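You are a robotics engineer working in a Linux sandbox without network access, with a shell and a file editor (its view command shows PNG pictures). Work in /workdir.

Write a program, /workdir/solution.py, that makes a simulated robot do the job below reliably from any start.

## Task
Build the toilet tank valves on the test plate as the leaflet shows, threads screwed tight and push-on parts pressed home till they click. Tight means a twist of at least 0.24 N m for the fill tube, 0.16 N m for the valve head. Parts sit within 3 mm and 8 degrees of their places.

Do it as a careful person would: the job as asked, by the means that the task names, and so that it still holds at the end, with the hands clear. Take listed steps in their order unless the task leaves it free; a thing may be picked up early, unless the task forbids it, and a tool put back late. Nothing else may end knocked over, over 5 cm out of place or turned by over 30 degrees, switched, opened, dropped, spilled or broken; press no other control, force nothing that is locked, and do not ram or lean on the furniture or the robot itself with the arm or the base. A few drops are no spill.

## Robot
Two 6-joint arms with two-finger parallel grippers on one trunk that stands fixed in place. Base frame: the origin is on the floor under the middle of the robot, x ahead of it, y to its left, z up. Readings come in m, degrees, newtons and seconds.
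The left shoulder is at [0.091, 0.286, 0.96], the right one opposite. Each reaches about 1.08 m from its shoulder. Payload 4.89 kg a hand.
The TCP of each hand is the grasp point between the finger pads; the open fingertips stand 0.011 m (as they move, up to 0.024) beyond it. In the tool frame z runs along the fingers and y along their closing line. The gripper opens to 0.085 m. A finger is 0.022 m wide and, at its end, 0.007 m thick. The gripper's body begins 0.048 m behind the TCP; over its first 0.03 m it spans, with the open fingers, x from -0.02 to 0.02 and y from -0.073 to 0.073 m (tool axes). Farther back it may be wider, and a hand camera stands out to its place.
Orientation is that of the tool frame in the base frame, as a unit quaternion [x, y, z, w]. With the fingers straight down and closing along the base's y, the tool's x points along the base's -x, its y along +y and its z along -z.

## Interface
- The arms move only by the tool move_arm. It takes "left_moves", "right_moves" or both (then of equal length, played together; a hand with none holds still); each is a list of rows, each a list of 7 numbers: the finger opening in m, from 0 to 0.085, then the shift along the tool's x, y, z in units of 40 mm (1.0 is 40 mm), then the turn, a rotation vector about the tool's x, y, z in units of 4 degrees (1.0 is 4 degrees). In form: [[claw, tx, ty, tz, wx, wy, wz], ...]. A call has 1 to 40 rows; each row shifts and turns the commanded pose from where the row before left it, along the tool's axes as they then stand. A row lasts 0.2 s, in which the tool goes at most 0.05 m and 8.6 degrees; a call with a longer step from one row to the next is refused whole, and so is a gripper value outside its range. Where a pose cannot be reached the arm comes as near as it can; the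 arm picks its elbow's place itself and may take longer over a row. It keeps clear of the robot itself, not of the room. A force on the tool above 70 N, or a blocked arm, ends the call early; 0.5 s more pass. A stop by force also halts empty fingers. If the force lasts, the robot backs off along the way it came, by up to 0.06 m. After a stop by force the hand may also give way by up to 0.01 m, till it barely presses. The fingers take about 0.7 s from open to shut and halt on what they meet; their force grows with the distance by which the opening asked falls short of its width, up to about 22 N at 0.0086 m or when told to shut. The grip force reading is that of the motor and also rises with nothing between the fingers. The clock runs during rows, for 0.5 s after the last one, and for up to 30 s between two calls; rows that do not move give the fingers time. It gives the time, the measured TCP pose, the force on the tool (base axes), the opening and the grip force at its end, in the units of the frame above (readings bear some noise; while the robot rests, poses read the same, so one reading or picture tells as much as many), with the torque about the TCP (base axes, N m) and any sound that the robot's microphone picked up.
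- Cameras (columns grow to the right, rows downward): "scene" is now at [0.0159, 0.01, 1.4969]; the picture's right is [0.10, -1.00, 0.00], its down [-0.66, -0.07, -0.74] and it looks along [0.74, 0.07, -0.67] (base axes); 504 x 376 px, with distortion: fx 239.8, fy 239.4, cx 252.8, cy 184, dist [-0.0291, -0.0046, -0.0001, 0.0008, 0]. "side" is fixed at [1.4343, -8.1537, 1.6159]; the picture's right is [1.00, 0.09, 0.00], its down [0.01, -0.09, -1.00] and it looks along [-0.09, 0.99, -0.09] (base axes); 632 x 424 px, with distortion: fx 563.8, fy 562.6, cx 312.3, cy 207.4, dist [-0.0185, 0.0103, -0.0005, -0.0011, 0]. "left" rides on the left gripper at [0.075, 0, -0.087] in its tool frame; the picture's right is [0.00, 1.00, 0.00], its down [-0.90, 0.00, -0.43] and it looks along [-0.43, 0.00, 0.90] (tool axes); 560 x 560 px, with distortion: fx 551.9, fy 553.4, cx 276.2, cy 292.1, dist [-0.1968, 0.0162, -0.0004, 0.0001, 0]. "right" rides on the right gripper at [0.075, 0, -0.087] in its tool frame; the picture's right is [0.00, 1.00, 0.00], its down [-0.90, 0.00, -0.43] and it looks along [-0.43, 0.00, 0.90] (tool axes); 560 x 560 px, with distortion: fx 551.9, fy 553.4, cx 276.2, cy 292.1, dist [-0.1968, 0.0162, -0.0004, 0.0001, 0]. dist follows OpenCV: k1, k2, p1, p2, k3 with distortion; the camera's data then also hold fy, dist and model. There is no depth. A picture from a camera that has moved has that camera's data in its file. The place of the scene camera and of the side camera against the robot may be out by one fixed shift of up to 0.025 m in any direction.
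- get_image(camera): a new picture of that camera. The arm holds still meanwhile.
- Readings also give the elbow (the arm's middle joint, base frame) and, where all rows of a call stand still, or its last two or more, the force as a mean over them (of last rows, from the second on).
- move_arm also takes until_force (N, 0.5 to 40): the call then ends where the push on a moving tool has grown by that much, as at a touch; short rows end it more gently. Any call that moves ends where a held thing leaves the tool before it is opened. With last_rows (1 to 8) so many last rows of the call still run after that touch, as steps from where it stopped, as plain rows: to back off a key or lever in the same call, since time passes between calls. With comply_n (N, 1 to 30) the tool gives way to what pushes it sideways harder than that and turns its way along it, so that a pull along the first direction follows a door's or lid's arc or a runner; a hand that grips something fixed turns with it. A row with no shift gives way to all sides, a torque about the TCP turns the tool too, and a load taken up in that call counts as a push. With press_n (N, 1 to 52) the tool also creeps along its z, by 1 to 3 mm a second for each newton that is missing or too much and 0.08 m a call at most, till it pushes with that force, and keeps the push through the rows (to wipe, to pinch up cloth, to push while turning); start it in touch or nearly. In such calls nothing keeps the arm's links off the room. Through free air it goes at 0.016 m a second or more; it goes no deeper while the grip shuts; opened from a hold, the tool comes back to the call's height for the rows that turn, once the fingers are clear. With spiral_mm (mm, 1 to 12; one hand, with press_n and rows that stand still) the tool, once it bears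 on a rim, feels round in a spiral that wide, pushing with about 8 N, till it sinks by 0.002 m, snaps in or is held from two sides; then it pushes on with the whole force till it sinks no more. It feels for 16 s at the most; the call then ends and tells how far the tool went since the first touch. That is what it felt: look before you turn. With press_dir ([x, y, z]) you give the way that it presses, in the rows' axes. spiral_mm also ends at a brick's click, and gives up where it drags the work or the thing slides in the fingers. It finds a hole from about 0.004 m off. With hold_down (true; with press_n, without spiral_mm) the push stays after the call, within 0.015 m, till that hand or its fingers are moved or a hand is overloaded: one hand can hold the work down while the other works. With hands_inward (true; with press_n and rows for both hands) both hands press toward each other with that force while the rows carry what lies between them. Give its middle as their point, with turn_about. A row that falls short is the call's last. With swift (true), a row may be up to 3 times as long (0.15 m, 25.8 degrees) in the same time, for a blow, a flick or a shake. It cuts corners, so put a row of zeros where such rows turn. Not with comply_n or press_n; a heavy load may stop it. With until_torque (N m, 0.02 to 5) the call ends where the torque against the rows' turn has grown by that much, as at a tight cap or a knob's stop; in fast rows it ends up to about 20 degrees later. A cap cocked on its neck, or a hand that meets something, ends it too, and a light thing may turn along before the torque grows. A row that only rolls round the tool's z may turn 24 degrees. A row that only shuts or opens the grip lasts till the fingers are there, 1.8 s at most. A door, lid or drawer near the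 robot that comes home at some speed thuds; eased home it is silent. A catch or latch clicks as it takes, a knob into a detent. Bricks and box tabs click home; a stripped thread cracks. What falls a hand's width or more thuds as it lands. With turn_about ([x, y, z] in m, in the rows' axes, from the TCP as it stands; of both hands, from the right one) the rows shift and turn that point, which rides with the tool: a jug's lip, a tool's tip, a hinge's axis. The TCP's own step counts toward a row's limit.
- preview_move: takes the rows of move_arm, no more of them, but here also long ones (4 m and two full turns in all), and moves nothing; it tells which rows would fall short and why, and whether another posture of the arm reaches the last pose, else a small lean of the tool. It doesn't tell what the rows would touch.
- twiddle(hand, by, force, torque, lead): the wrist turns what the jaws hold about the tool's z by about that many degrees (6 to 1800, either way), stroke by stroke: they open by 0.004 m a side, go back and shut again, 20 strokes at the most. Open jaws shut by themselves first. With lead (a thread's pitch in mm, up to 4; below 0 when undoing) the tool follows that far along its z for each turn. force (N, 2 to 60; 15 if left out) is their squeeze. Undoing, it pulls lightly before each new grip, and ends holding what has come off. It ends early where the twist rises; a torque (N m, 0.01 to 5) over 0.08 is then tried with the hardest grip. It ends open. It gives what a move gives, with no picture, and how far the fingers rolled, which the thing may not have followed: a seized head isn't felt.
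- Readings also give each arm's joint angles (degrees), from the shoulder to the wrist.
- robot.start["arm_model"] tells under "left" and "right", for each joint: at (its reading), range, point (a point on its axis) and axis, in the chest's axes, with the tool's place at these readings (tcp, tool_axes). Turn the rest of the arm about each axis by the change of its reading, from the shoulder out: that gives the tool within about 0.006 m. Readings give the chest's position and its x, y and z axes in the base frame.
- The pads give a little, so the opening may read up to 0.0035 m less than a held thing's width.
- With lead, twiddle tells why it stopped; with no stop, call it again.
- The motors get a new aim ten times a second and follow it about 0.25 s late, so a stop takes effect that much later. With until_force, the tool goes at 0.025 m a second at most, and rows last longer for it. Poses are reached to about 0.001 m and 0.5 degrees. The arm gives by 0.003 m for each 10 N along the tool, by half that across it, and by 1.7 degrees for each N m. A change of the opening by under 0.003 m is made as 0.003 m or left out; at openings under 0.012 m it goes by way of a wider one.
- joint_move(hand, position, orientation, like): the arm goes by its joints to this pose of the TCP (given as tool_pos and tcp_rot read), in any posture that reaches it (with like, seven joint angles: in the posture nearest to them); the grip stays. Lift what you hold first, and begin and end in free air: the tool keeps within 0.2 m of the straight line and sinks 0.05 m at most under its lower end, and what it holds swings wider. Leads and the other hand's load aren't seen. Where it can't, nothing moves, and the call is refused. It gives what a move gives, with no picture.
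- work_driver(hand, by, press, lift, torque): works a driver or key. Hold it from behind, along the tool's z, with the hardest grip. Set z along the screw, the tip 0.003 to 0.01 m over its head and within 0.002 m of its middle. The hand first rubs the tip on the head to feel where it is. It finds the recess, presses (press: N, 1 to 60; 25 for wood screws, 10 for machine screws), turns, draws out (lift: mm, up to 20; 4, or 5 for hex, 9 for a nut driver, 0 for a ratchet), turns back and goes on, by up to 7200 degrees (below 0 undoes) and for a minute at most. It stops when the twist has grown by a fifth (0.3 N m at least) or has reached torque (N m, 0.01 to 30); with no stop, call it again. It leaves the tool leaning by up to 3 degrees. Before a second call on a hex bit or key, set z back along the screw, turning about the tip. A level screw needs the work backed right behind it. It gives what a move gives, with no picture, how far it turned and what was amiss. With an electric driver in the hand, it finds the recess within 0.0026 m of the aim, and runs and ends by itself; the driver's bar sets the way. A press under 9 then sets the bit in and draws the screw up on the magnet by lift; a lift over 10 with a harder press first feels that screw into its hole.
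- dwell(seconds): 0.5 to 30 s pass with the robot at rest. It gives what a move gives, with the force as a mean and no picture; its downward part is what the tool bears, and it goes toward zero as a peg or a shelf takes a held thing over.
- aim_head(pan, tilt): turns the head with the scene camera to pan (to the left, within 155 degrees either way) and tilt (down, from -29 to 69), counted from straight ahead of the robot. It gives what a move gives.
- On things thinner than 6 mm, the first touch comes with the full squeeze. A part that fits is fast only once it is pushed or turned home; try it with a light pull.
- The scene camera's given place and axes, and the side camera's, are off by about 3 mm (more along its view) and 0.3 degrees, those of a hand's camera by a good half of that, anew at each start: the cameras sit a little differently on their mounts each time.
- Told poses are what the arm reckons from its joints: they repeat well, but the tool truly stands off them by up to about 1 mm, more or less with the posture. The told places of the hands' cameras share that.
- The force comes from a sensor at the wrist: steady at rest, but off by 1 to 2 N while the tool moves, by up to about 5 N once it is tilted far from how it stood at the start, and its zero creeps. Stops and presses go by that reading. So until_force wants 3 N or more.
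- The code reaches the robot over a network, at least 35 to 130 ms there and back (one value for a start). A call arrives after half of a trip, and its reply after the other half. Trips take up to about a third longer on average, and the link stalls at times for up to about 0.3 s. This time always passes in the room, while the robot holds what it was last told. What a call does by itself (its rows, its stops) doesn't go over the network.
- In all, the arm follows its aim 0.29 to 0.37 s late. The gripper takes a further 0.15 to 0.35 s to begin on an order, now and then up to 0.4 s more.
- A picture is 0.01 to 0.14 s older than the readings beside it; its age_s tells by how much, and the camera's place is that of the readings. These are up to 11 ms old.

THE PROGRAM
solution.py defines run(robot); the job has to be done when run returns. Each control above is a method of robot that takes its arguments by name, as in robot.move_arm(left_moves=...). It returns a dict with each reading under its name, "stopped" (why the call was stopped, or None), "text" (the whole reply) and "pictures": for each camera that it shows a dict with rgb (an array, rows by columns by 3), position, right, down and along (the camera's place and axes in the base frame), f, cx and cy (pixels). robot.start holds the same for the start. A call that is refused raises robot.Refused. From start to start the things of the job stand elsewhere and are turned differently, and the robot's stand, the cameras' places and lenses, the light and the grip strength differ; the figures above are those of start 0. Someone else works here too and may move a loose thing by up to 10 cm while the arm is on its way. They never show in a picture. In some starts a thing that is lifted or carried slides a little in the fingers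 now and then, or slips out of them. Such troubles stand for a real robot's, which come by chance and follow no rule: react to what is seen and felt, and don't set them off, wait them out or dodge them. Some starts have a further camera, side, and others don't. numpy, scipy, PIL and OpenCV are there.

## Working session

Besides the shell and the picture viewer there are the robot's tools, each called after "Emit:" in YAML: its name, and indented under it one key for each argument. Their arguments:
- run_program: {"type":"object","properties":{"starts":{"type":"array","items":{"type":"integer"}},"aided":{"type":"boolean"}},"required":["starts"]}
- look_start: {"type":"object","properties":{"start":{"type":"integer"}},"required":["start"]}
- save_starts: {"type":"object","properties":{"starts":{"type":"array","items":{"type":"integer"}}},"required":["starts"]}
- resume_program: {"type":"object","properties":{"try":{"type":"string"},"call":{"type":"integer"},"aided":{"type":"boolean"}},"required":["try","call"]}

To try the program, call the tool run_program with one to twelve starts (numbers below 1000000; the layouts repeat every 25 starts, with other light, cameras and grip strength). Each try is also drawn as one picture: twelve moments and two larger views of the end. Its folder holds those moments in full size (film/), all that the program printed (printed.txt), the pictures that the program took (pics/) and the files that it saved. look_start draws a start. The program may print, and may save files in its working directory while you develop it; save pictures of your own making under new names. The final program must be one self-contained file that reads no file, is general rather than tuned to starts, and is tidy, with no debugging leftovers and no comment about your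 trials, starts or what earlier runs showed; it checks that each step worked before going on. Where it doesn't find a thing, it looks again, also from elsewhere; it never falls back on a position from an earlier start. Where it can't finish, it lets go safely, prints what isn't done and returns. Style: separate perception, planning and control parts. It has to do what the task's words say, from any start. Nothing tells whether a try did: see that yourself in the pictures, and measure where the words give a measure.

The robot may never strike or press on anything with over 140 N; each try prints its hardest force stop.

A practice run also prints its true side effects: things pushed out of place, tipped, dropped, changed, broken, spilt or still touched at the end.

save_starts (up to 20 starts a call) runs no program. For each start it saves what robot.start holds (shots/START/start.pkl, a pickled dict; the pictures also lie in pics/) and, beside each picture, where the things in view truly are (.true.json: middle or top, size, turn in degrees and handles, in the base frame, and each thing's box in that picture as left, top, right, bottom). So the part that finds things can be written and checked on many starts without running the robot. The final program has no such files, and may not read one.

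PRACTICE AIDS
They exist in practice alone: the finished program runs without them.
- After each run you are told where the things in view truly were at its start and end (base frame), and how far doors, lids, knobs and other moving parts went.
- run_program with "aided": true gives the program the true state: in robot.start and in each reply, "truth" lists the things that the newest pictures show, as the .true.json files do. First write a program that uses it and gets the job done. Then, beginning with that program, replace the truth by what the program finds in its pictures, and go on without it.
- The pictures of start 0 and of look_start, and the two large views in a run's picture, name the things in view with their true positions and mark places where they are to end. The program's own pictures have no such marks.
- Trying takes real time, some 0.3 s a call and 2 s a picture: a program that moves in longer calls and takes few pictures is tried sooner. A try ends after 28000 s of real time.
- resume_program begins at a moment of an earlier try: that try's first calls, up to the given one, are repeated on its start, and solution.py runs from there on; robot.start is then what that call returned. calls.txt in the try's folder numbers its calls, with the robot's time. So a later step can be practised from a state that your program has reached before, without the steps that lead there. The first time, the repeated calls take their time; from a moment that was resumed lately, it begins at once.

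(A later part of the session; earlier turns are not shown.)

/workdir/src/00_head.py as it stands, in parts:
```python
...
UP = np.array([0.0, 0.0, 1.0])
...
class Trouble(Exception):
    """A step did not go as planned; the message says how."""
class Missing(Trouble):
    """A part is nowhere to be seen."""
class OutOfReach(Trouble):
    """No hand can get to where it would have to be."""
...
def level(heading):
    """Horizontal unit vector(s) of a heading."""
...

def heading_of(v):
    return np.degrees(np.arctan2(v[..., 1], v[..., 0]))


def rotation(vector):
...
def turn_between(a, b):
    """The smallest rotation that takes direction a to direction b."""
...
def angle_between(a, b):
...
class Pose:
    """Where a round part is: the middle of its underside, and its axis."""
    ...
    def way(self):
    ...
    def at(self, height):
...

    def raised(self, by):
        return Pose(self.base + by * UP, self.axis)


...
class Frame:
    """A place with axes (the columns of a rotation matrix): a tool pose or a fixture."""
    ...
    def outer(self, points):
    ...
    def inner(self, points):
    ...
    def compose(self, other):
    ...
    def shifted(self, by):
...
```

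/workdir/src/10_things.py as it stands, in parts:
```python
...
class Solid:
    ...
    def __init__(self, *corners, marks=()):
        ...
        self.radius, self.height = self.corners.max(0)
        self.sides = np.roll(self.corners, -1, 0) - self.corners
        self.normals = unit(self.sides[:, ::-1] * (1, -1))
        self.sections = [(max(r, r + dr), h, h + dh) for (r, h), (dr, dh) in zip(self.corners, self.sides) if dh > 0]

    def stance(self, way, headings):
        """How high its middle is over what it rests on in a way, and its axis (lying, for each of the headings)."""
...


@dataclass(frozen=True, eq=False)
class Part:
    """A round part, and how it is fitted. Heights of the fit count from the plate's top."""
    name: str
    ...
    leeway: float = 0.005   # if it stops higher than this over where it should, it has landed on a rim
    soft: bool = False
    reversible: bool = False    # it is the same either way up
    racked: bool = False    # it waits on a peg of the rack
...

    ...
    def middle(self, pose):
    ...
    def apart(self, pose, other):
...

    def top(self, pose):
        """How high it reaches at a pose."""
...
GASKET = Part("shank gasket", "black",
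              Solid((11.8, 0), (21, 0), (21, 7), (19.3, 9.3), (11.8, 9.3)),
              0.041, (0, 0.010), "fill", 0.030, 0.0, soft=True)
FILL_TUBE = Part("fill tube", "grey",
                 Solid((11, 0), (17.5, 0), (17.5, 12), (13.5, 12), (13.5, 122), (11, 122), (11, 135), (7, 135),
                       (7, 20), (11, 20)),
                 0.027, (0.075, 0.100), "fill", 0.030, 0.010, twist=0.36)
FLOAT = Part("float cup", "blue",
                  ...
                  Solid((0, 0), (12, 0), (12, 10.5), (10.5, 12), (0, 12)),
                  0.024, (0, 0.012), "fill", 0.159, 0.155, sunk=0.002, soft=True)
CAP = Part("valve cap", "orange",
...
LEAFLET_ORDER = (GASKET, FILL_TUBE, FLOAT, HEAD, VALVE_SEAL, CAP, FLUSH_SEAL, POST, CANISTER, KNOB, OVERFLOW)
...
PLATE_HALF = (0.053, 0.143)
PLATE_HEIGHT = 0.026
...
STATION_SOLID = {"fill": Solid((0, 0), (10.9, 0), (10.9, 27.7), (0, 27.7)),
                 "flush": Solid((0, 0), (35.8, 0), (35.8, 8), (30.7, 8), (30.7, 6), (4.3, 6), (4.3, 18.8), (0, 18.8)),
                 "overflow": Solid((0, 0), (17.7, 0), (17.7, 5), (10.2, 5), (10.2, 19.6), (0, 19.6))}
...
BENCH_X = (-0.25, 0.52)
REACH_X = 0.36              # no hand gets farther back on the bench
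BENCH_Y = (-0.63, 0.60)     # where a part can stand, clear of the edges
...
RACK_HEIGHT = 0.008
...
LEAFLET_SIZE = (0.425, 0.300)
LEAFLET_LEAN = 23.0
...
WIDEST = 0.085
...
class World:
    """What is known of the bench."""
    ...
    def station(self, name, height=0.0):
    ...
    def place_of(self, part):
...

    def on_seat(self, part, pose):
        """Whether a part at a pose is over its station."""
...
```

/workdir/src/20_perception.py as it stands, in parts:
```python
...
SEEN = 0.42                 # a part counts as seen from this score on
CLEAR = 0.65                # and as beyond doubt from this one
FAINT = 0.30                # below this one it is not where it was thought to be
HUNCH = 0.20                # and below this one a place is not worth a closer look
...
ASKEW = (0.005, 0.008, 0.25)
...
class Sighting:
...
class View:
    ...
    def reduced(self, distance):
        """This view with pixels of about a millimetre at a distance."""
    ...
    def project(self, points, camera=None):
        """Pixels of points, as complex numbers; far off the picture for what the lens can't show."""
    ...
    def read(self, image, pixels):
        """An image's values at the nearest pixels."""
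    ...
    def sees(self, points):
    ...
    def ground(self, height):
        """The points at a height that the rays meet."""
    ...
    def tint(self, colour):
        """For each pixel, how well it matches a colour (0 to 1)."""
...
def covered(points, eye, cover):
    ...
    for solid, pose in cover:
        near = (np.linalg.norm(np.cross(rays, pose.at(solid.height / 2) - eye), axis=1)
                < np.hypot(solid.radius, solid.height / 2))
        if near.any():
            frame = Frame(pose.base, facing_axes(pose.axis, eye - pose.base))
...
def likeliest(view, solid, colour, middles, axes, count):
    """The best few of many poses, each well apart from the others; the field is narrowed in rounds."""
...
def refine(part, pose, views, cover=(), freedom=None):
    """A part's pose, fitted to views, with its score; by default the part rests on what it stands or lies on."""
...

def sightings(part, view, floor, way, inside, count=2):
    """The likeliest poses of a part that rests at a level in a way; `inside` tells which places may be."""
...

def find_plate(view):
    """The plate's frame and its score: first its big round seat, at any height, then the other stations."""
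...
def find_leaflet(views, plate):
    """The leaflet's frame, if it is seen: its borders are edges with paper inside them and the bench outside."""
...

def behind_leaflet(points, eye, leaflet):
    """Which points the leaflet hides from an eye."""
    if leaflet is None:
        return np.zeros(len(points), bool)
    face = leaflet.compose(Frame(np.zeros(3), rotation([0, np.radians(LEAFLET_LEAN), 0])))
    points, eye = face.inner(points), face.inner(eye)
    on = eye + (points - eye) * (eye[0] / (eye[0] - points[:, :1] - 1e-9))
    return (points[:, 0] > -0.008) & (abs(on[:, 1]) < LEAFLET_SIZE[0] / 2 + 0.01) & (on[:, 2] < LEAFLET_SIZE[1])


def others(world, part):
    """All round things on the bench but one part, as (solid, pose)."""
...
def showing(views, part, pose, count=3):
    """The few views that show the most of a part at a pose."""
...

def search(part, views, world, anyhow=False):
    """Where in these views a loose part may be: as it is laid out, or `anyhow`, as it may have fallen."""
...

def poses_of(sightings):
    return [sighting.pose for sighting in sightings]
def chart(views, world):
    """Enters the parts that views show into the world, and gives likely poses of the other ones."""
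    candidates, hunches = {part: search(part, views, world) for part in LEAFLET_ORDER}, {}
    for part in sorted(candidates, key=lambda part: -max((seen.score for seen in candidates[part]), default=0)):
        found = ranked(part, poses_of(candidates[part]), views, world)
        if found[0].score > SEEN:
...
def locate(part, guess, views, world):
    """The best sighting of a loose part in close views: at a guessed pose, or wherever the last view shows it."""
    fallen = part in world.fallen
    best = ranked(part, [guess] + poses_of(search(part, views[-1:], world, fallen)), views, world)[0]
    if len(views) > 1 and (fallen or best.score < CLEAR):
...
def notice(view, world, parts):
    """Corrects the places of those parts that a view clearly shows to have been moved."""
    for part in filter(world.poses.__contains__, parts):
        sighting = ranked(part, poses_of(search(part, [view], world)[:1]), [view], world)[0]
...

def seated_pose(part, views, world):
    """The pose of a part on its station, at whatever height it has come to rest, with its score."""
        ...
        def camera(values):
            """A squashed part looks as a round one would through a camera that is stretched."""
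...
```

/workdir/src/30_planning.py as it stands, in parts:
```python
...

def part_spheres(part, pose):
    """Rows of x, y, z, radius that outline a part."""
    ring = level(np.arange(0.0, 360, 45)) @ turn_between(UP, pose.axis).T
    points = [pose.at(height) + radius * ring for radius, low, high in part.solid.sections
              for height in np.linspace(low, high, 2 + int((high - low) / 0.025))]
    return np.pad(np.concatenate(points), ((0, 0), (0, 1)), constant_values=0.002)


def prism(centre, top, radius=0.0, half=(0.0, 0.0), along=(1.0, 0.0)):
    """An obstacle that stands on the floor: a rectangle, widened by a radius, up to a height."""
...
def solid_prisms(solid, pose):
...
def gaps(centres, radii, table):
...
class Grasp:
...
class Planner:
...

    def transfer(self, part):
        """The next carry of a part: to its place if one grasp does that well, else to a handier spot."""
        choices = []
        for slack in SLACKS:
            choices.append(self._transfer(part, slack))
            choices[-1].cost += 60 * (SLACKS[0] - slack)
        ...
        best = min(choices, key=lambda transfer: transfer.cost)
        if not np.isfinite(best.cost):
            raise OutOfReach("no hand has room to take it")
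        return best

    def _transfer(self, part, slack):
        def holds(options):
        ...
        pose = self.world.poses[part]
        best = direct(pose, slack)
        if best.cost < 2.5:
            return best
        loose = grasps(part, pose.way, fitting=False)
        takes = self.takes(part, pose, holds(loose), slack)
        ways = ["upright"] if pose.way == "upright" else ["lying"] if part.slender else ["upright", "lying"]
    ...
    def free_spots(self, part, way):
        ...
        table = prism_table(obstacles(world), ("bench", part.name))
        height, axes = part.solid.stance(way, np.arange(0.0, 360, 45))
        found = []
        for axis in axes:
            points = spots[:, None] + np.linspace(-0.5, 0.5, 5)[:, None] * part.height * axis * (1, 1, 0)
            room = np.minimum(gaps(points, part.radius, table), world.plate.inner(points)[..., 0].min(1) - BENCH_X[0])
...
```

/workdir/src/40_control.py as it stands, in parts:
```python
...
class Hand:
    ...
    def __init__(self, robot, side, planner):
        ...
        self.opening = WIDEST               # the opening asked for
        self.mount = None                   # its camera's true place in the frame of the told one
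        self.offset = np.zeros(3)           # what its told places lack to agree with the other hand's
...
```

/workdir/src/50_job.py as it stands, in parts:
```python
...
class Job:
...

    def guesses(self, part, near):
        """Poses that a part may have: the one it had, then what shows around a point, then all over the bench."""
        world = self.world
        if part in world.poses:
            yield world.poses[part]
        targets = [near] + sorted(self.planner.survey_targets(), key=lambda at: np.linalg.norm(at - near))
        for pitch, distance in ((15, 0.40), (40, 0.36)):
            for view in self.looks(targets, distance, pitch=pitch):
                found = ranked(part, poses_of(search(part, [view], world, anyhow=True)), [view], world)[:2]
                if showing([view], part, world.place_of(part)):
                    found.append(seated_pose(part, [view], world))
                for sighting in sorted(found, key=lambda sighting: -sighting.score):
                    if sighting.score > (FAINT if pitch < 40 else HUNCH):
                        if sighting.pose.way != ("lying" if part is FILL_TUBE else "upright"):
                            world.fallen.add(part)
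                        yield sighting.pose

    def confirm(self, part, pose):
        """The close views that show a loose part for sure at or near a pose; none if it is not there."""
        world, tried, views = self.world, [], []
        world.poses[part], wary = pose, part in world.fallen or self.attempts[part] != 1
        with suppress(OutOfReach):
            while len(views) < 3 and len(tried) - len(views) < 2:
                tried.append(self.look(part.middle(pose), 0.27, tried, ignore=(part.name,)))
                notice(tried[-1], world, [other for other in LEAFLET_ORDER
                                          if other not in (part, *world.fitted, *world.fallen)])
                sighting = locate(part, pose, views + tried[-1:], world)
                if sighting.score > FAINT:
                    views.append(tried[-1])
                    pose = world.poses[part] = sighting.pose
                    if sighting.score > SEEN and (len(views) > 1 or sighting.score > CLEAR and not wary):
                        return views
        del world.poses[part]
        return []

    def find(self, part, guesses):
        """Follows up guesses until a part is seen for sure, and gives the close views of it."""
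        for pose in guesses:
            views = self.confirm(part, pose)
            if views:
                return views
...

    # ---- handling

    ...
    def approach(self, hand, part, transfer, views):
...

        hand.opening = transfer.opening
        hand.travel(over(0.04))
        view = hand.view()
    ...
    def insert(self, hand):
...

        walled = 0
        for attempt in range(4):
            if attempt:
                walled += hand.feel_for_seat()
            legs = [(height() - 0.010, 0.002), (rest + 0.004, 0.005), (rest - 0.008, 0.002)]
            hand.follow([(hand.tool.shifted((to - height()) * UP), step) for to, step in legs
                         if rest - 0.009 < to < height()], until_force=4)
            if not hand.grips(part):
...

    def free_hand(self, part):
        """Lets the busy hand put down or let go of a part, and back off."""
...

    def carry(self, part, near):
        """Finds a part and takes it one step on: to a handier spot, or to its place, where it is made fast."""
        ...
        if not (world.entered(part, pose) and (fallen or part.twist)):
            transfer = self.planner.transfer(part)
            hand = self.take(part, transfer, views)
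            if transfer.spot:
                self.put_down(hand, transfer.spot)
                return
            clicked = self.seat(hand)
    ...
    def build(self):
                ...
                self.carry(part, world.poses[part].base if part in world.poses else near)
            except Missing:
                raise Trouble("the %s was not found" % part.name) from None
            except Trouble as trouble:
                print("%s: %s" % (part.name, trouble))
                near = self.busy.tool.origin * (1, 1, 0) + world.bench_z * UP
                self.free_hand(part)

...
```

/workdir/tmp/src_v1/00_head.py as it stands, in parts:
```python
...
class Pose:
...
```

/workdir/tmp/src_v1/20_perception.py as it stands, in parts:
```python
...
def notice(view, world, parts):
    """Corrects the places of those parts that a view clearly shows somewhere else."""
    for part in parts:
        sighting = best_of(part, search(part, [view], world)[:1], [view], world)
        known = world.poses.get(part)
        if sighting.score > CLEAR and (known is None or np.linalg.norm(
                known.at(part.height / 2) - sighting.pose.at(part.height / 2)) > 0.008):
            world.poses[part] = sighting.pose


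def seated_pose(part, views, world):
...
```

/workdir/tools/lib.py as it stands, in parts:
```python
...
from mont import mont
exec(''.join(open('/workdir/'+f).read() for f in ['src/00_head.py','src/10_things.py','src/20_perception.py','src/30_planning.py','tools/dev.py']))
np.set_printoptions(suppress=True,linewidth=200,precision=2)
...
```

```bash
cd /workdir; cat tools/cramp.py; cat > tools/t20.py <<'E'
from lib import *
import collections
res=collections.defaultdict(list)
for d in recs('01[69]_*'):
    if not d['tag'].startswith(('close','hover')): continue
    name=d['tag'].split(' ',1)[1]; t=d['truth'].get(name)
    if name not in('shank gasket','valve seal') or t is None or t['tilt']>1 or t['centre'][2]>0.75: continue
    p=PARTS[name]; v=view_of(d); pose=true_pose(t,p)
    if not showing([v],p,pose): continue
    a=refine(p,pose,[v]); b=refine(p,Pose(a.pose.at(p.height),-UP),[v])
    res[name,d['tag'][:5]].append((a.score,b.score))
for k,r in res.items():
    r=np.array(r); print(k,len(r),'up',np.percentile(r[:,0],[0,10,50]),'diff',np.sort(r[:,0]-r[:,1]))
E
OMP_NUM_THREADS=1 python tools/t20.py
```

```text
import sys; sys.path.insert(0,'/workdir/tools')
from lib import *
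for s,base,ax in ((7,[67.2,175.1,-5.5],[-99.8,-0.8,-6.8]),(8,[122.8,147.1,-5.9],[-93.7,34.5,-5.8])):
    st=pickle.load(open(f'/workdir/shots/{s}/start.pkl','rb')); T=start_truth(s)
    P=Planner(st); w=P.world=true_world(T); w.leaflet=None
    w.poses[GASKET]=w.place_of(GASKET); w.fitted.append(GASKET)
    w.poses[FILL_TUBE]=w.plate.carry(Pose(np.array(base)/1e3,unit(np.array(ax))))
    for slack in SLACKS:
        t0=time.time(); t=P._transfer(FILL_TUBE,slack)
        h=t.grasp.hold(FILL_TUBE); tool=tool_for(h,w.poses[FILL_TUBE],t.take_axes)
        print(s,slack,t.side,t.grasp,t.final,'%.1f'%t.cost,'roll %.0f'%np.degrees(np.arcsin(t.take_axes[2,1])),'room',P.room(t.side,tool.origin[None],tool.axes[None],t.opening,('bench','fill tube'))[1]*1e3,'%.1fs'%(time.time()-t0))
('shank gasket', 'close') 25 up [0.76 0.83 0.95] diff [0.05 0.07 0.1  0.14 0.14 0.15 0.16 0.16 0.18 0.19 0.19 0.2  0.2  0.21 0.21 0.21 0.23 0.24 0.25 0.26 0.27 0.33 0.33 0.35 0.36]
('shank gasket', 'hover') 20 up [0.45 0.51 0.83] diff [-0.18 -0.17 -0.14  0.01  0.06  0.07  0.1   0.1   0.11  0.15  0.17  0.18  0.18  0.19  0.23  0.24  0.24  0.25  0.31  0.36]
('valve seal', 'close') 23 up [0.69 0.79 0.91] diff [-0.24 -0.06 -0.06 -0.04 -0.04 -0.03 -0.03 -0.03 -0.01 -0.01 -0.01 -0.01 -0.01 -0.    0.01  0.01  0.02  0.02  0.03  0.04  0.05  0.05  0.07]
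('valve seal', 'hover') 20 up [0.69 0.82 0.97] diff [-0.08 -0.05 -0.04 -0.02 -0.    0.    0.    0.01  0.01  0.01  0.01  0.01  0.02  0.03  0.03  0.03  0.03  0.05  0.06  0.13]
```

```bash
cd /workdir; cat > tools/t21.py <<'E'
from lib import *
ims=[]
for name,tags,n in (('valve seal',('fitted','close','lifted'),(3,2,3)),('shank gasket',('fitted','close'),(2,2))):
  for tag,k in zip(tags,n):
    c=0
    for d in recs('019_*'):
        if d['tag']!=tag+' '+name: continue
        t=d['truth'].get(name)
        if t is None: continue
        p=PARTS[name]; v=view_of(d); m=np.array(t['centre'])
        r=int(p.radius*1.5*552/np.linalg.norm(m-v.camera.origin))
        ims.append(cv2.resize(draw(v,[],4,(m,r)),(250,250))); c+=1
        if c==k: break
cv2.imwrite('tmp/a.png',np.vstack([np.hstack(ims[i:i+4]) for i in (0,4,8)]))
E
python tools/t21.py; cat shots/0/pics/*right.true.json | head -c 900
```

```text
{"time_s": 0.0, "things": [{"name": "shank gasket", "centre": [0.69, -0.226, 0.745], "size": [0.041, 0.041, 0.01], "yaw": -102.0, "tilt": 0, "foot_top_z": [0.74, 0.75], "box": [156, 317, 210, 367]}, {"name": "float cup", "centre": [1.028, 0.078, 0.764], "size": [0.056, 0.056, 0.048], "yaw": -172.0, "tilt": 0, "foot_top_z": [0.74, 0.788], "box": [447, 569, 501, 597]}, {"name": "valve seal", "centre": [0.768, 0.26, 0.746], "size": [0.024, 0.024, 0.012], "yaw": -27.0, "tilt": 0, "foot_top_z": [0.74, 0.752]}, {"name": "flush seal", "centre": [0.762, -0.331, 0.745], "size": [0.058, 0.058, 0.01], "yaw": -142.0, "tilt": 0, "foot_top_z": [0.74, 0.75], "box": [86, 386, 108, 437]}, {"name": "flush canister", "centre": [0.694, -0.071, 0.782], "size": [0.055, 0.055, 0.085], "yaw": -165.0, "tilt": 0, "foot_top_z": [0.74, 0.825], "box": [340, 315, 435, 440]}, {"name": "fill tube", "centre":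 [0.698, 0.
```

View /workdir/tmp/a.png

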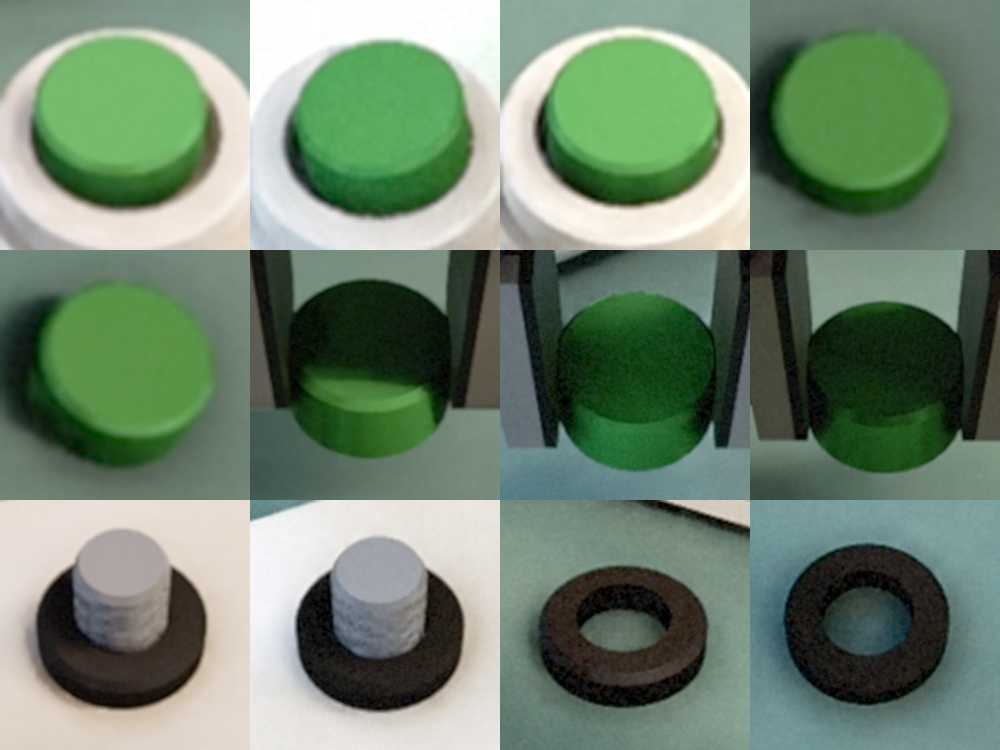

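```bash
cd /workdir; cp -r src tmp/src_v2; cat > tmp/e1.py <<'E'
import sys; sys.path.insert(0,'/workdir/tools')
from ed import edit
edit('src/10_things.py',[
(('    def stance(self, way, headings):','\n\n@dataclass(frozen=True, eq=False)'),
'''    def clearance(self, tilt):
        """How high its middle is over what it rests on, with its axis tilted that far from upright."""
        tilt = np.radians(tilt)
        return ((self.corners - (0, self.height / 2)) @ [np.sin(tilt), -np.cos(tilt)]).max(0)

    def tilt(self, way):
        """The tilt of its axis as it rests in a way."""
        level_tilts = np.arange(82, 98, 0.25)
        return {"upright": 0.0, "inverted": 180.0, "lying": level_tilts[self.clearance(level_tilts).argmin()]}[way]

    def engulfs(self, points, depth):
        """Which points (in a frame at its base, z along its axis) lie that deep inside its outer walls."""
        out, up = np.hypot(points[:, 0], points[:, 1]), points[:, 2]
        return np.any([(out < radius - depth) & (up > max(low, depth)) & (up < min(high, self.height - depth))
                       for radius, low, high in self.sections], 0)
'''),
('''    def top(self, pose):''','''    def surface(self, pose):
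        """Points that outline it at a pose."""
        ring = level(np.arange(0.0, 360, 45)) @ turn_between(UP, pose.axis).T
        return np.concatenate([pose.at(height) + radius * ring for radius, low, high in self.solid.sections
                               for height in np.linspace(low, high, 2 + int((high - low) / 0.025))])

    def top(self, pose):'''),
('0.159, 0.155, sunk=0.002, soft=True)','0.159, 0.155, sunk=0.002, soft=True, reversible=True)'),
])
edit('src/00_head.py',[
('''def heading_of(v):''','''def tilted(tilt, step):
    """Unit vectors all round at a tilt from upright, about a step apart."""
    sine, cosine = np.sin(np.radians(tilt)), np.cos(np.radians(tilt))
    return level(np.linspace(0, 360, max(round(360 * sine / step), 1), endpoint=False)) * sine + UP * cosine


def heading_of(v):'''),
])
edit('src/20_perception.py',[
(('def sightings(part, view, floor, way, inside, count=2):','def find_plate(view):'),
'''def rough_poses(part, view, floor, tilt, inside):
    """The likeliest poses of a part that rests on a level at a tilt; `inside` tells which places may be."""
    height, long = floor + part.solid.clearance(tilt), part.height > 2 * part.radius
    axes = tilted(tilt, 4 if long else 12)
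    small = view.reduced((view.camera.origin[2] - height) / max(-view.camera.axes[2, 2], 0.5))
    middles = small.ground(height)
    if long and len(axes) > 1:
        middles = middles[small.read(small.tint(part.colour), small.project(middles)) > 0.5]
    middles = middles[inside(middles)]
    return poses_of(likeliest(small, part.solid, part.colour, np.repeat(middles, len(axes), 0),
                              np.tile(axes, (len(middles), 1)), 2))


'''),
(('def behind_leaflet(points, eye, leaflet):','def others(world, part):'),
'''def behind_leaflet(points, eye, leaflet):
    """Which points the leaflet hides from an eye."""
    if leaflet is None:
        return np.zeros(len(points), bool)
    face = leaflet.compose(Frame(np.zeros(3), rotation([0, np.radians(LEAFLET_LEAN), 0])))
    points, eye = face.inner(points), face.inner(eye)
    on = eye + (points - eye) * (eye[0] / (eye[0] - points[:, :1] - 1e-9))
    return (points[:, 0] > 0.005) & (abs(on[:, 1]) < LEAFLET_SIZE[0] / 2 + 0.01) & (on[:, 2] < LEAFLET_SIZE[1])


'''),
(('def search(part, views, world, anyhow=False):','def poses_of(sightings):'),
'''def judge(part, pose, views, world, freedom=None):
    """A sighting near a pose, with the other things in the way; it counts for less where it would overlap them."""
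    cover = others(world, part)
    sighting = refine(part, pose, views, cover, freedom)
    points = part.surface(sighting.pose)
    if not world.on_seat(part, sighting.pose) and (
            any(behind_leaflet(points, view.camera.origin, world.leaflet).mean() > 0.15 for view in views)
            or any(solid.engulfs((points - at.base) @ turn_between(UP, at.axis), 0.003).any() for solid, at in cover)):
        sighting.score *= 0.5
    return sighting


def ranked(part, poses, views, world, freedom=None):
    """Sightings near the first few poses, best first, each from the views that show it."""
    rated = [judge(part, pose, showing(views, part, pose), world, freedom) for pose in poses[:6]]
    return sorted(rated, key=lambda sighting: -sighting.score) or [Sighting(None, 0.0)]


def search(part, view, world, anyhow=False):
    """Where in a view a loose part may be, best first: as it is laid out, or `anyhow`, as it may have fallen."""
    def resting(tilt, floor, leaning=False):
        def inside(points):
            x, y, _ = world.plate.inner(points).T
            beside_plate = np.maximum(abs(x) - PLATE_HALF[0], abs(y) - PLATE_HALF[1])
            able = ((x > BENCH_X[0]) & (x < REACH_X) & (y > BENCH_Y[0]) & (y < BENCH_Y[1])
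                    & ((beside_plate < 0) == (floor == PLATE_HEIGHT))
                    & ~behind_leaflet(points, view.camera.origin, world.leaflet))
            if leaning:
                props = [np.linalg.norm(points - pose.at(solid.height / 2), axis=1) - solid.reach
                         for solid, pose in others(world, part)]
                able &= np.min([beside_plate, *props], 0) < part.solid.reach
            return able

        return [judge(part, pose, [view], world, ASKEW if leaning else None)
                for pose in rough_poses(part, view, world.bench_z + floor, tilt, inside)]

    found = resting(part.solid.tilt(part.laid_out), RACK_HEIGHT * part.racked)
    if anyhow:
        tilts = [part.solid.tilt(way) for way in ("upright", "lying", "inverted")[:2 if part.reversible else 3]]
        found += [sighting for tilt in tilts for floor in (0.0, PLATE_HEIGHT) for sighting in resting(tilt, floor)
                  if (tilt, floor) != (part.solid.tilt(part.laid_out), RACK_HEIGHT * part.racked)]
        if not any(sighting.score > 0.8 for sighting in found):
            tilts = (66, 78, 102, 114) if part.slender else (22, 45, 68, 112, 135, 158)
            found += [sighting for tilt in tilts if tilt < 90 or not part.reversible
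                      for floor in (0.0, PLATE_HEIGHT) for sighting in resting(tilt, floor, leaning=True)]
    return sorted(found, key=lambda sighting: -sighting.score)


'''),
('''    candidates, hunches = {part: search(part, views, world) for part in LEAFLET_ORDER}, {}
    for part in sorted(candidates, key=lambda part: -max((seen.score for seen in candidates[part]), default=0)):
''','''    candidates = {part: sorted((sighting for view in views for sighting in search(part, view, world)),
                               key=lambda sighting: -sighting.score) for part in LEAFLET_ORDER}
    hunches = {}
    for part in sorted(candidates, key=lambda part: -max((seen.score for seen in candidates[part]), default=0)):
'''),
('poses_of(search(part, views[-1:], world, fallen))','poses_of(search(part, views[-1], world, fallen))'),
(('    for part in filter(world.poses.__contains__, parts):','def seated_pose'),
'''    for part in parts:
        if part in world.poses and ranked(part, [world.poses[part]], [view], world)[0].score < SEEN:
            for sighting in search(part, view, world)[:1]:
                if sighting.score > CLEAR and 0.008 < part.apart(sighting.pose, world.poses[part]) < 0.2:
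                    world.poses[part] = sighting.pose


'''),
])
edit('src/10_things.py',[
('''        self.sides = np.roll''','''        self.reach = np.hypot(self.radius, self.height / 2)     # from its middle to its farthest point
        self.sides = np.roll'''),
('''    soft: bool = False
''','''    laid_out: str = "upright"   # how it rests at first
    soft: bool = False
'''),
('"fill", 0.030, 0.010, twist=0.36)','"fill", 0.030, 0.010, laid_out="lying", twist=0.36)'),
])
edit('src/20_perception.py',[
('''        near = (np.linalg.norm(np.cross(rays, pose.at(solid.height / 2) - eye), axis=1)
                < np.hypot(solid.radius, solid.height / 2))
''','''        near = np.linalg.norm(np.cross(rays, pose.at(solid.height / 2) - eye), axis=1) < solid.reach
''')])
edit('src/30_planning.py',[
(('def part_spheres(part, pose):','def prism(centre'),
'''def part_spheres(part, pose):
    """Rows of x, y, z, radius that outline a part."""
    return np.pad(part.surface(pose), ((0, 0), (0, 1)), constant_values=0.002)


'''),
('''        height, axes = part.solid.stance(way, np.arange(0.0, 360, 45))
        found = []
        for axis in axes:
''','''        height, found = part.solid.clearance(part.solid.tilt(way)), []
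        for axis in tilted(part.solid.tilt(way), 45):
'''),
])
E
python tmp/e1.py; sed -n 1,40p tools/ed.py
```

```text
def edit(p,pairs):
    p='/workdir/'+p
    s=open(p).read()
    for a,b in pairs:
        if isinstance(a,tuple):
            assert s.count(a[0])==1,(p,a,s.count(a[0]))
            i=s.index(a[0]); j=s.index(a[1],i) if a[1] else len(s); s=s[:i]+b+s[j:]
        else:
            assert s.count(a)==1,(p,a,s.count(a)); s=s.replace(a,b)
    open(p,'w').write(s)
```

```bash
cd /workdir; cat > tools/t22.py <<'E'
from lib import *
s=int(sys.argv[1]); st=pickle.load(open(f'/workdir/shots/{s}/start.pkl','rb')); T=start_truth(s)
P=Planner(st); w=P.world=true_world(T); w.leaflet=None
ims=[]
for k,part in enumerate(LEAFLET_ORDER):
    del w.poses[part]
    if not part.slender:
        xs=np.arange(-0.13,0.131,0.01); ys=np.arange(-0.2,0.21,0.01); im=np.zeros((len(xs),len(ys),3),np.uint8)
        holds=[g.hold(part) for g in grasps(part,'upright',False)]
        for i,x in enumerate(xs):
            for j,y in enumerate(ys):
                d=max(abs(x)-PLATE_HALF[0],abs(y)-PLATE_HALF[1])
                if 0<d<part.radius: continue
                pose=Pose(w.plate.outer([x,y,0 if d<=0 else -0.026]))
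                if any(so.engulfs(part.surface(pose.raised(0.001))-at.base,0).any() or np.linalg.norm((at.base-pose.base)[:2])<part.radius for so,at in others(w,part) if at.axis[2]>.9): continue
                if d>0.06: im[i,j]=(90,90,90); continue
                w.poses[part]=pose
                ok=[np.isfinite(c[0]).any() for c in P.takes(part,pose,holds,SLACKS[2]).values()]
                del w.poses[part]
                im[i,j]=(0,160,0) if any(ok) else (0,0,255)
        im=cv2.resize(im[::-1,::-1],None,fx=7,fy=7,interpolation=0); cv2.putText(im,part.name,(4,14),0,0.5,(255,255,255)); ims.append(im)
    w.poses[part]=w.place_of(part); w.fitted.append(part)
cv2.imwrite('tmp/a.png',np.vstack([np.hstack(ims[:4]),np.hstack(ims[4:])]))
E
time OMP_NUM_THREADS=1 python tools/t22.py 12
```

```text
real	8m7.094s
user	8m4.669s
sys	0m2.245s
```

View /workdir/tmp/a.png

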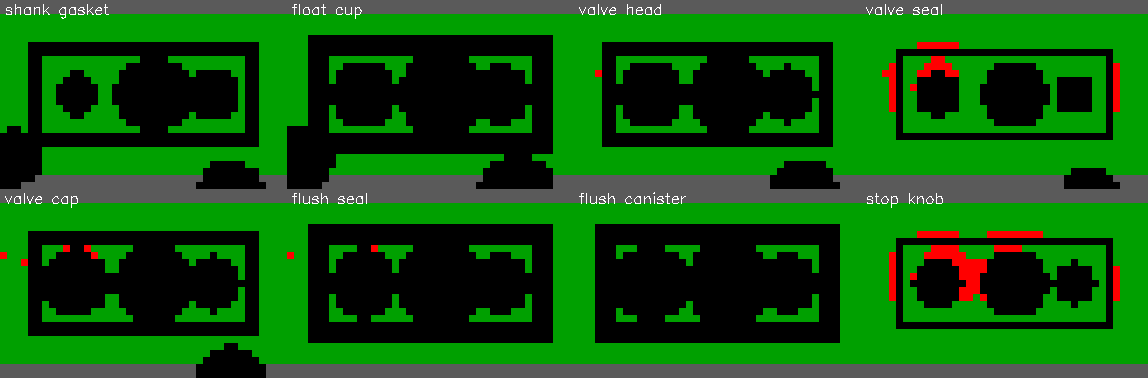

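```bash
cd /workdir; cat > tmp/e2.py <<'E'
import sys; sys.path.insert(0,'/workdir/tools')
from ed import edit
edit('src/10_things.py',[
('''        self.sections = [(max(r, r + dr), h, h + dh) for (r, h), (dr, dh) in zip(self.corners, self.sides) if dh > 0]
''','''        self.sections = [(max(r, r + dr), h, h + dh) for (r, h), (dr, dh) in zip(self.corners, self.sides) if dh > 0]
        self.tops = [(r, h) for (r, h), (dr, dh) in zip(self.corners, self.sides) if dh == 0 and dr < -0.0045]
'''),
('''    def on_seat(self, part, pose):''','''    def beside_plate(self, points):
        """How far points lie outside the plate's outline; below 0 over it."""
        return (abs(self.plate.inner(points)[:, :2]) - PLATE_HALF).max(1)

    def on_seat(self, part, pose):'''),
])
edit('src/20_perception.py',[
('def rough_poses(part, view, floor, tilt, inside):\n    """The likeliest poses of a part that rests on a level at a tilt; `inside` tells which places may be."""',
 'def glimpses(part, view, floor, tilt, inside):\n    """Rough sightings of a part that rests on a level at a tilt; `inside` tells which places may be."""'),
('''    return poses_of(likeliest(small, part.solid, part.colour, np.repeat(middles, len(axes), 0),
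                              np.tile(axes, (len(middles), 1)), 2))
''','''    return likeliest(small, part.solid, part.colour, np.repeat(middles, len(axes), 0),
                     np.tile(axes, (len(middles), 1)), 2)
'''),
('(points[:, 0] > 0.005) &','(points[:, 0] > 0.003) &'),
('.mean() > 0.15 for view in views)','.mean() > 0.3 for view in views)'),
(('def search(part, view, world, anyhow=False):','def poses_of(sightings):'),
'''def levels(world):
    """What a part may rest on, bench and plate first: heights, each with a test of which points lie over it."""
    def over_bench(points):
        x, y, _ = world.plate.inner(points).T
        return (x > BENCH_X[0]) & (x < REACH_X) & (y > BENCH_Y[0]) & (y < BENCH_Y[1]) & (world.beside_plate(points) > 0)

    def over_disc(centre, radius):
        return lambda points: np.linalg.norm((points - centre)[:, :2], axis=1) < radius

    built = [(solid, world.station(name)) for name, solid in STATION_SOLID.items()]
    built += [(part.solid, world.place_of(part)) for part in world.fitted]
    return [(world.bench_z, over_bench), (world.plate.origin[2], lambda points: world.beside_plate(points) < 0),
            *((pose.at(height)[2], over_disc(pose.base, radius)) for solid, pose in built for radius, height in solid.tops)]


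def search(part, view, world, anyhow=False):
    """Where in a view a loose part may be, best first: as it is laid out, or `anyhow`, as it may have fallen."""
    def propped(points):
        gaps_to = [np.linalg.norm(points - pose.at(solid.height / 2), axis=1) - solid.reach
                   for solid, pose in others(world, part)]
        return np.min([world.beside_plate(points), *gaps_to], 0) < part.solid.reach

    def resting(tilts, floors, leaning=False):
        rough = [sighting for tilt in tilts for floor, over in floors for sighting in glimpses(
            part, view, floor, tilt, lambda points: (over(points) & (not leaning or propped(points))
                                                     & ~behind_leaflet(points, view.camera.origin, world.leaflet)))]
        return [judge(part, sighting.pose, [view], world, ASKEW if leaning else None)
                for sighting in best_first(rough)[:8]]

    floors = levels(world)
    found = resting([part.solid.tilt(part.laid_out)], [(world.bench_z + RACK_HEIGHT * part.racked, floors[0][1])])
    if anyhow:
        ways = ("upright", "lying") if part.reversible else ("upright", "lying", "inverted")
        found += resting(map(part.solid.tilt, ways), floors)
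        if not any(sighting.score > 0.8 for sighting in found):
            tilts = (66, 78, 102, 114) if part.slender else (22, 45, 68, 112, 135, 158)
            found += resting([tilt for tilt in tilts if tilt < 90 or not part.reversible], floors[:2], leaning=True)
    return best_first(found)


def best_first(sightings):
    """Sightings by their scores, without those that repeat a better one."""
    kept = []
    for sighting in sorted(sightings, key=lambda sighting: -sighting.score):
        if not any(sighting.pose.matches(other.pose, 0.002) for other in kept):
            kept.append(sighting)
    return kept


'''),
('''    rated = [judge(part, pose, showing(views, part, pose), world, freedom) for pose in poses[:6]]
    return sorted(rated, key=lambda sighting: -sighting.score) or [Sighting(None, 0.0)]
''','''    return best_first(judge(part, pose, showing(views, part, pose), world, freedom)
                      for pose in poses[:6]) or [Sighting(None, 0.0)]
'''),
('''    candidates = {part: sorted((sighting for view in views for sighting in search(part, view, world)),
                               key=lambda sighting: -sighting.score) for part in LEAFLET_ORDER}
''','''    candidates = {part: best_first(sighting for view in views for sighting in search(part, view, world))
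                  for part in LEAFLET_ORDER}
'''),
])
edit('src/00_head.py',[
('''    def raised(self, by):''','''    def matches(self, other, within):
        return np.linalg.norm(self.base - other.base) < within and angle_between(self.axis, other.axis) < 15

    def raised(self, by):''')])
edit('src/30_planning.py',[
('''    def transfer(self, part):
        """The next carry of a part: to its place if one grasp does that well, else to a handier spot."""''',
'''    def transfer(self, part, aside=False):
        """The next carry of a part: to its place if one grasp does that well, else or `aside` to a free spot."""'''),
('choices.append(self._transfer(part, slack))','choices.append(self._transfer(part, slack, aside))'),
('''        if not np.isfinite(best.cost):
            raise OutOfReach("no hand has room to take it")
        return best

    def _transfer(self, part, slack):''','''        return best if np.isfinite(best.cost) else None

    def hindrances(self, part):
        """The loose parts that stand close to a part, the nearest first."""
        world = self.world
        spheres = part_spheres(part, world.poses[part])
        apart = {other: gaps(spheres[:, :3], 0.0, solid_prisms(other.solid, pose))
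                 for other, pose in world.poses.items() if other not in (part, *world.fitted)}
        return sorted((other for other in apart if apart[other] < 0.05), key=apart.get)

    def _transfer(self, part, slack, aside):'''),
('''        best = direct(pose, slack)
        if best.cost < 2.5:
''','''        best = direct(pose, slack)
        if aside:
            best.cost = np.inf
        if best.cost < 2.5:
'''),
])
edit('src/50_job.py',[
(('    def guesses(self, part, near):','    # ---- handling'),
'''    def guesses(self, part, near):
        """Poses that a part may have: the one it had, then what shows around a point, then all over the bench."""
        world = self.world
        if part in world.poses:
            yield world.poses[part]
        targets = [near] + sorted(self.planner.survey_targets(), key=lambda at: np.linalg.norm(at - near))
        for pitch, distance in ((15, 0.40), (40, 0.36)):
            for view in self.looks(targets, distance, pitch=pitch):
                found = search(part, view, world, anyhow=True)[:2]
                if showing([view], part, world.place_of(part)):
                    found.append(seated_pose(part, [view], world))
                for sighting in best_first(found):
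                    if sighting.score > (SEEN if pitch < 40 else HUNCH):
                        if sighting.pose.way != part.laid_out:
                            world.fallen.add(part)
                        yield sighting.pose

    def inspect(self, part, pose):
        """The sighting of a loose part at or near a pose, and the close views that it rests on."""
        world, tried, views = self.world, [], []
        best, wary = Sighting(pose, 0.0), part in world.fallen or self.attempts[part] != 1
        with suppress(OutOfReach):
            while len(views) < 3 and len(tried) - len(views) < 2:
                world.poses[part] = best.pose
                tried.append(self.look(part.middle(best.pose), 0.27, tried, ignore=(part.name,)))
                del world.poses[part]
                notice(tried[-1], world, [other for other in LEAFLET_ORDER if other not in (*world.fitted, *world.fallen)])
                sighting = locate(part, best.pose, views + tried[-1:], world)
                if sighting.score > FAINT:
                    best, views = sighting, views + tried[-1:]
                    if sighting.score > CLEAR and (len(views) > 1 or not wary):
                        break
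        world.poses.pop(part, None)
        return Sighting(best.pose, best.score * (len(views) > 1 or not wary and best.score > CLEAR)), views

    def find(self, part, guesses):
        """Follows up guesses till a part is seen for sure, or else takes the best; gives the close views of it."""
        known, tried, best, best_views = self.world.poses.get(part), [], Sighting(None, 0.0), []
        for pose in guesses:
            if sum(pose.matches(other, 0.01) for other in tried) < 2:
                tried.append(pose)
                sighting, views = self.inspect(part, pose)
                if sighting.score > best.score:
                    best, best_views = sighting, views
                if best.score > CLEAR or best.score > SEEN and known and best.pose.matches(known, 0.015):
                    break
        if best.score < SEEN:
            raise Missing("the %s was not found" % part.name)
        self.world.poses[part] = best.pose
        return best_views

'''),
('''        walled = 0
        for attempt in range(4):
            if attempt:
                walled += hand.feel_for_seat()
''','''        walled = 0
        for attempt in range(4):
            if attempt == 1 and part.soft:
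                hand.grip(hand.opening + 0.003)     # squeezed out of round, it does not fit
            elif attempt:
                walled += hand.feel_for_seat()
'''),
(('    def free_hand(self, part):','    def carry(self'),
'''    def free_hand(self):
        """Lets the busy hand put down or let go of what it has, and back off."""
        hand, world, part = self.busy, self.world, self.busy.part
        if part is not None and hand.grips(part):
            hand.rise(0.02)
            with suppress(Trouble):
                self.put_down(hand, self.planner.spare_spot(hand.side, part, hand.hold))
                return
        if part is not None:
            world.fallen.add(part)
            if hand.grips(part):
                hand.line(hand.tool.shifted((world.bench_z - hand.tool.origin[2]) * UP), 0.005, until_force=4)
        hand.release(max(hand.opening, hand.clear_opening))
        hand.rise(0.06)

    def make_room(self, part):
        """Moves a loose part that keeps the fingers from a part out of the way."""
        for other in self.planner.hindrances(part):
            views = self.find(other, self.guesses(other, self.world.poses[part].base))
            transfer = self.planner.transfer(other, aside=True)
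            if transfer:
                self.put_down(self.take(other, transfer, views), transfer.spot)
                return
        raise OutOfReach("no hand has room to take it")

'''),
('''            transfer = self.planner.transfer(part)
            hand = self.take''','''            transfer = self.planner.transfer(part)
            if transfer is None:
                self.make_room(part)
                return
            hand = self.take'''),
('''            except Missing:
                raise Trouble("the %s was not found" % part.name) from None
''','''            except Missing:
                raise
'''),
('self.free_hand(part)','self.free_hand()'),
('''        hand.opening = transfer.opening
''','''        hand.opening = hand.clear_opening = transfer.opening
'''),
])
edit('src/40_control.py',[
('''        self.mount = None  ''','''        self.clear_opening = WIDEST         # the opening at which the fingers are clear of what they last took
        self.mount = None  ''')])
E
python tmp/e2.py; sed -i 's/^_wrap(Job,.free_hand.,lambda j,p:/_wrap(Job,"free_hand",lambda j:/' tools/trace.py; tools/build.sh; cat tools/t12.py | head -30
```

```text
2074 solution.py
from lib import *
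run=sys.argv[1]; part=PARTS[sys.argv[2]]
R=list(recs(run)); pl=true_plate(run); w=World(pl)
vs=[view_of(d) for d in R if d['tag']=='survey']; T={}
for d in R:
    if d['tag']=='survey': T.update(d['truth'])
chart(vs,w); ims=[]; lb=[]
for c in search(part,vs,w)[:6]+[Sighting(true_pose(T[part.name],part),0)]:
    sh=showing(vs,part,c.pose); r=refine(part,c.pose,sh,others(w,part))
    print('%.2f'%c.score,pl.inner(c.pose.base)*1e3,len(sh),'%.2f'%r.score,'col %.2f'%coloured(part,r.pose,sh),(r.pose.at(part.height/2)-T[part.name]['centre'])*1e3)
    for v in sh[:1]:
        ims.append(draw(v,[(part.solid,r.pose)],2,(r.pose.at(part.height/2),60),gamma=1.5)); lb.append('%.2f'%r.score)
v=sh[0]; ims.append(draw(v,[],2,(r.pose.at(part.height/2),60),gamma=1.5)); lb.append('')
mont(ims,8,'tmp/m.png',lb)
```

```bash
cd /workdir; cat > tools/t23.py <<'E'
from lib import *
import re
run,name,n0,n1=sys.argv[1],sys.argv[2],int(sys.argv[3]),int(sys.argv[4]); part=PARTS[name]
R=list(recs(run)); w=World(true_plate(run)); w.surveyed=True
w.leaflet=find_leaflet([view_of(d) for d in R if d['tag']=='survey'],w.plate)
T={}
for d in R:
    n=int(d['f'][-7:-4]); T.update(d['truth'])
    if not n0<=n<=n1: continue
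    w.fitted=list(LEAFLET_ORDER[:LEAFLET_ORDER.index(part)])
    w.poses={p:true_pose(T[p.name],p) for p in LEAFLET_ORDER if p is not part and p.name in T}
    v=view_of(d)
    if FILL_TUBE in w.poses and FILL_TUBE not in w.fitted:
        if 'tube' not in globals(): tube=max((s for dd in R if dd['tag']=='survey' for s in search(FILL_TUBE,view_of(dd),World(w.plate))),key=lambda s:s.score).pose
        w.poses[FILL_TUBE]=tube
    t0=time.time(); f=search(part,v,w,True); t=d['truth'].get(name)
    print(n,'%.1fs'%(time.time()-t0),'vis' if t and v.sees(np.array([t['centre']]))[0] else '---',' | '.join('%.2f e%.0f t%.0f'%(s.score,np.linalg.norm(part.middle(s.pose)-T[name]['centre'])*1e3,angle_between(s.pose.axis,UP)) for s in f[:3]),'true tilt',T[name]['tilt'],flush=True)
E
(OMP_NUM_THREADS=1 python tools/t23.py 018_start8 'shank gasket' 52 90 > tmp/o1.txt &  OMP_NUM_THREADS=1 python tools/t23.py 018_start12 'fill tube' 108 140 > tmp/o2.txt; wait); cat tmp/o1.txt tmp/o2.txt
```

```text
54 2.6s vis 0.46 e150 t66 | 0.46 e166 t63 | 0.39 e173 t117 true tilt 133
56 1.7s vis 0.62 e98 t111 | 0.56 e64 t92 | 0.56 e98 t68 true tilt 133
58 2.2s vis 0.92 e56 t112 | 0.74 e41 t89 | 0.68 e43 t91 true tilt 133
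60 1.8s vis 0.61 e38 t107 | 0.61 e39 t65 | 0.57 e108 t90 true tilt 133
64 1.9s vis 0.47 e78 t66 | 0.46 e24 t0 | 0.44 e55 t164 true tilt 133
66 2.0s vis 0.65 e47 t130 | 0.42 e22 t0 | 0.36 e48 t134 true tilt 133
68 1.7s vis 0.76 e60 t105 | 0.56 e82 t70 | 0.49 e83 t111 true tilt 133
72 2.2s --- 0.79 e62 t110 | 0.62 e62 t64 | 0.35 e254 t74 true tilt 133
74 2.3s --- 0.41 e380 t40 | 0.37 e251 t89 | 0.34 e264 t0 true tilt 133
76 3.2s vis 0.62 e33 t68 | 0.48 e265 t24 | 0.44 e54 t91 true tilt 133
78 1.8s vis 0.88 e96 t62 | 0.74 e63 t88 | 0.69 e63 t91 true tilt 133
80 1.6s vis 0.90 e73 t68 | 0.86 e70 t113 | 0.77 e47 t109 true tilt 133
83 1.9s vis 0.48 e49 t37 | 0.43 e273 t180 | 0.40 e277 t0 true tilt 133
86 1.9s vis 0.52 e127 t89 | 0.32 e59 t69 | 0.28 e24 t109 true tilt 133
88 1.8s vis 0.77 e58 t89 | 0.67 e58 t91 | 0.57 e87 t67 true tilt 133
90 1.7s vis 0.90 e73 t68 | 0.84 e72 t110 | 0.82 e46 t69 true tilt 133
110 3.8s vis 0.45 e915 t108 | 0.43 e906 t84 | 0.41 e899 t106 true tilt 93
112 3.1s --- 0.39 e903 t79 | 0.37 e890 t91 | 0.32 e916 t113 true tilt 93
114 3.0s vis 0.41 e986 t180 | 0.29 e982 t0 | 0.27 e989 t0 true tilt 93
116 4.5s --- 0.38 e903 t89 | 0.33 e892 t84 | 0.30 e907 t66 true tilt 93
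118 3.5s --- 0.49 e1042 t92 | 0.48 e1009 t67 | 0.41 e1051 t91 true tilt 93
122 0.6s --- 0.38 e1050 t92 | 0.37 e1049 t92 | 0.25 e1107 t0 true tilt 93
124 0.7s --- 0.42 e1045 t90 | 0.40 e1050 t90 | 0.11 e1072 t0 true tilt 93
126 0.8s --- 0.44 e1047 t91 | 0.43 e1052 t92 true tilt 93
128 3.2s --- 0.47 e1046 t90 | 0.33 e1007 t75 | 0.27 e993 t91 true tilt 93
130 0.5s --- 0.45 e1048 t91 | 0.44 e1049 t92 | 0.15 e1062 t0 true tilt 93
132 0.7s --- 0.39 e1051 t90 | 0.33 e1053 t92 | 0.29 e1117 t180 true tilt 93
134 0.5s --- 0.21 e1056 t90 | 0.20 e1052 t93 | 0.17 e1070 t0 true tilt 93
136 0.5s --- 0.44 e1048 t91 | 0.43 e1049 t92 | 0.23 e1066 t180 true tilt 93
138 0.7s --- 0.35 e1049 t93 | 0.30 e1051 t94 | 0.24 e1118 t180 true tilt 93
140 0.8s --- 0.37 e1064 t0 | 0.23 e1057 t90 | 0.21 e1052 t93 true tilt 93
```

```bash
cd /workdir; cat > tools/t24.py <<'E'
from lib import *
run,name=sys.argv[1],sys.argv[2]; ns=list(map(int,sys.argv[3:])); part=PARTS[name]
R=list(recs(run)); w=World(true_plate(run)); w.surveyed=True
T={}; ims=[]
tube=max((s for dd in R if dd['tag']=='survey' for s in search(FILL_TUBE,view_of(dd),World(w.plate))),key=lambda s:s.score).pose
for d in R:
    n=int(d['f'][-7:-4]); T.update(d['truth'])
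    if n not in ns: continue
    w.fitted=list(LEAFLET_ORDER[:LEAFLET_ORDER.index(part)])
    w.poses={p:true_pose(T[p.name],p) for p in LEAFLET_ORDER if p is not part and p.name in T}
    if part is GASKET: w.poses[FILL_TUBE]=tube
    v=view_of(d); f=search(part,v,w,True)
    ims.append(draw(v,[(part.solid,s.pose) for s in f[:1]],1,(np.array(T[name]['centre']),200)))
cv2.imwrite('tmp/a.png',np.vstack([np.hstack(ims[:3]),np.hstack(ims[3:])]))
E
python tools/t24.py 018_start8 'shank gasket' 58 66 68 78 80 88
```

```text
(no output)
```

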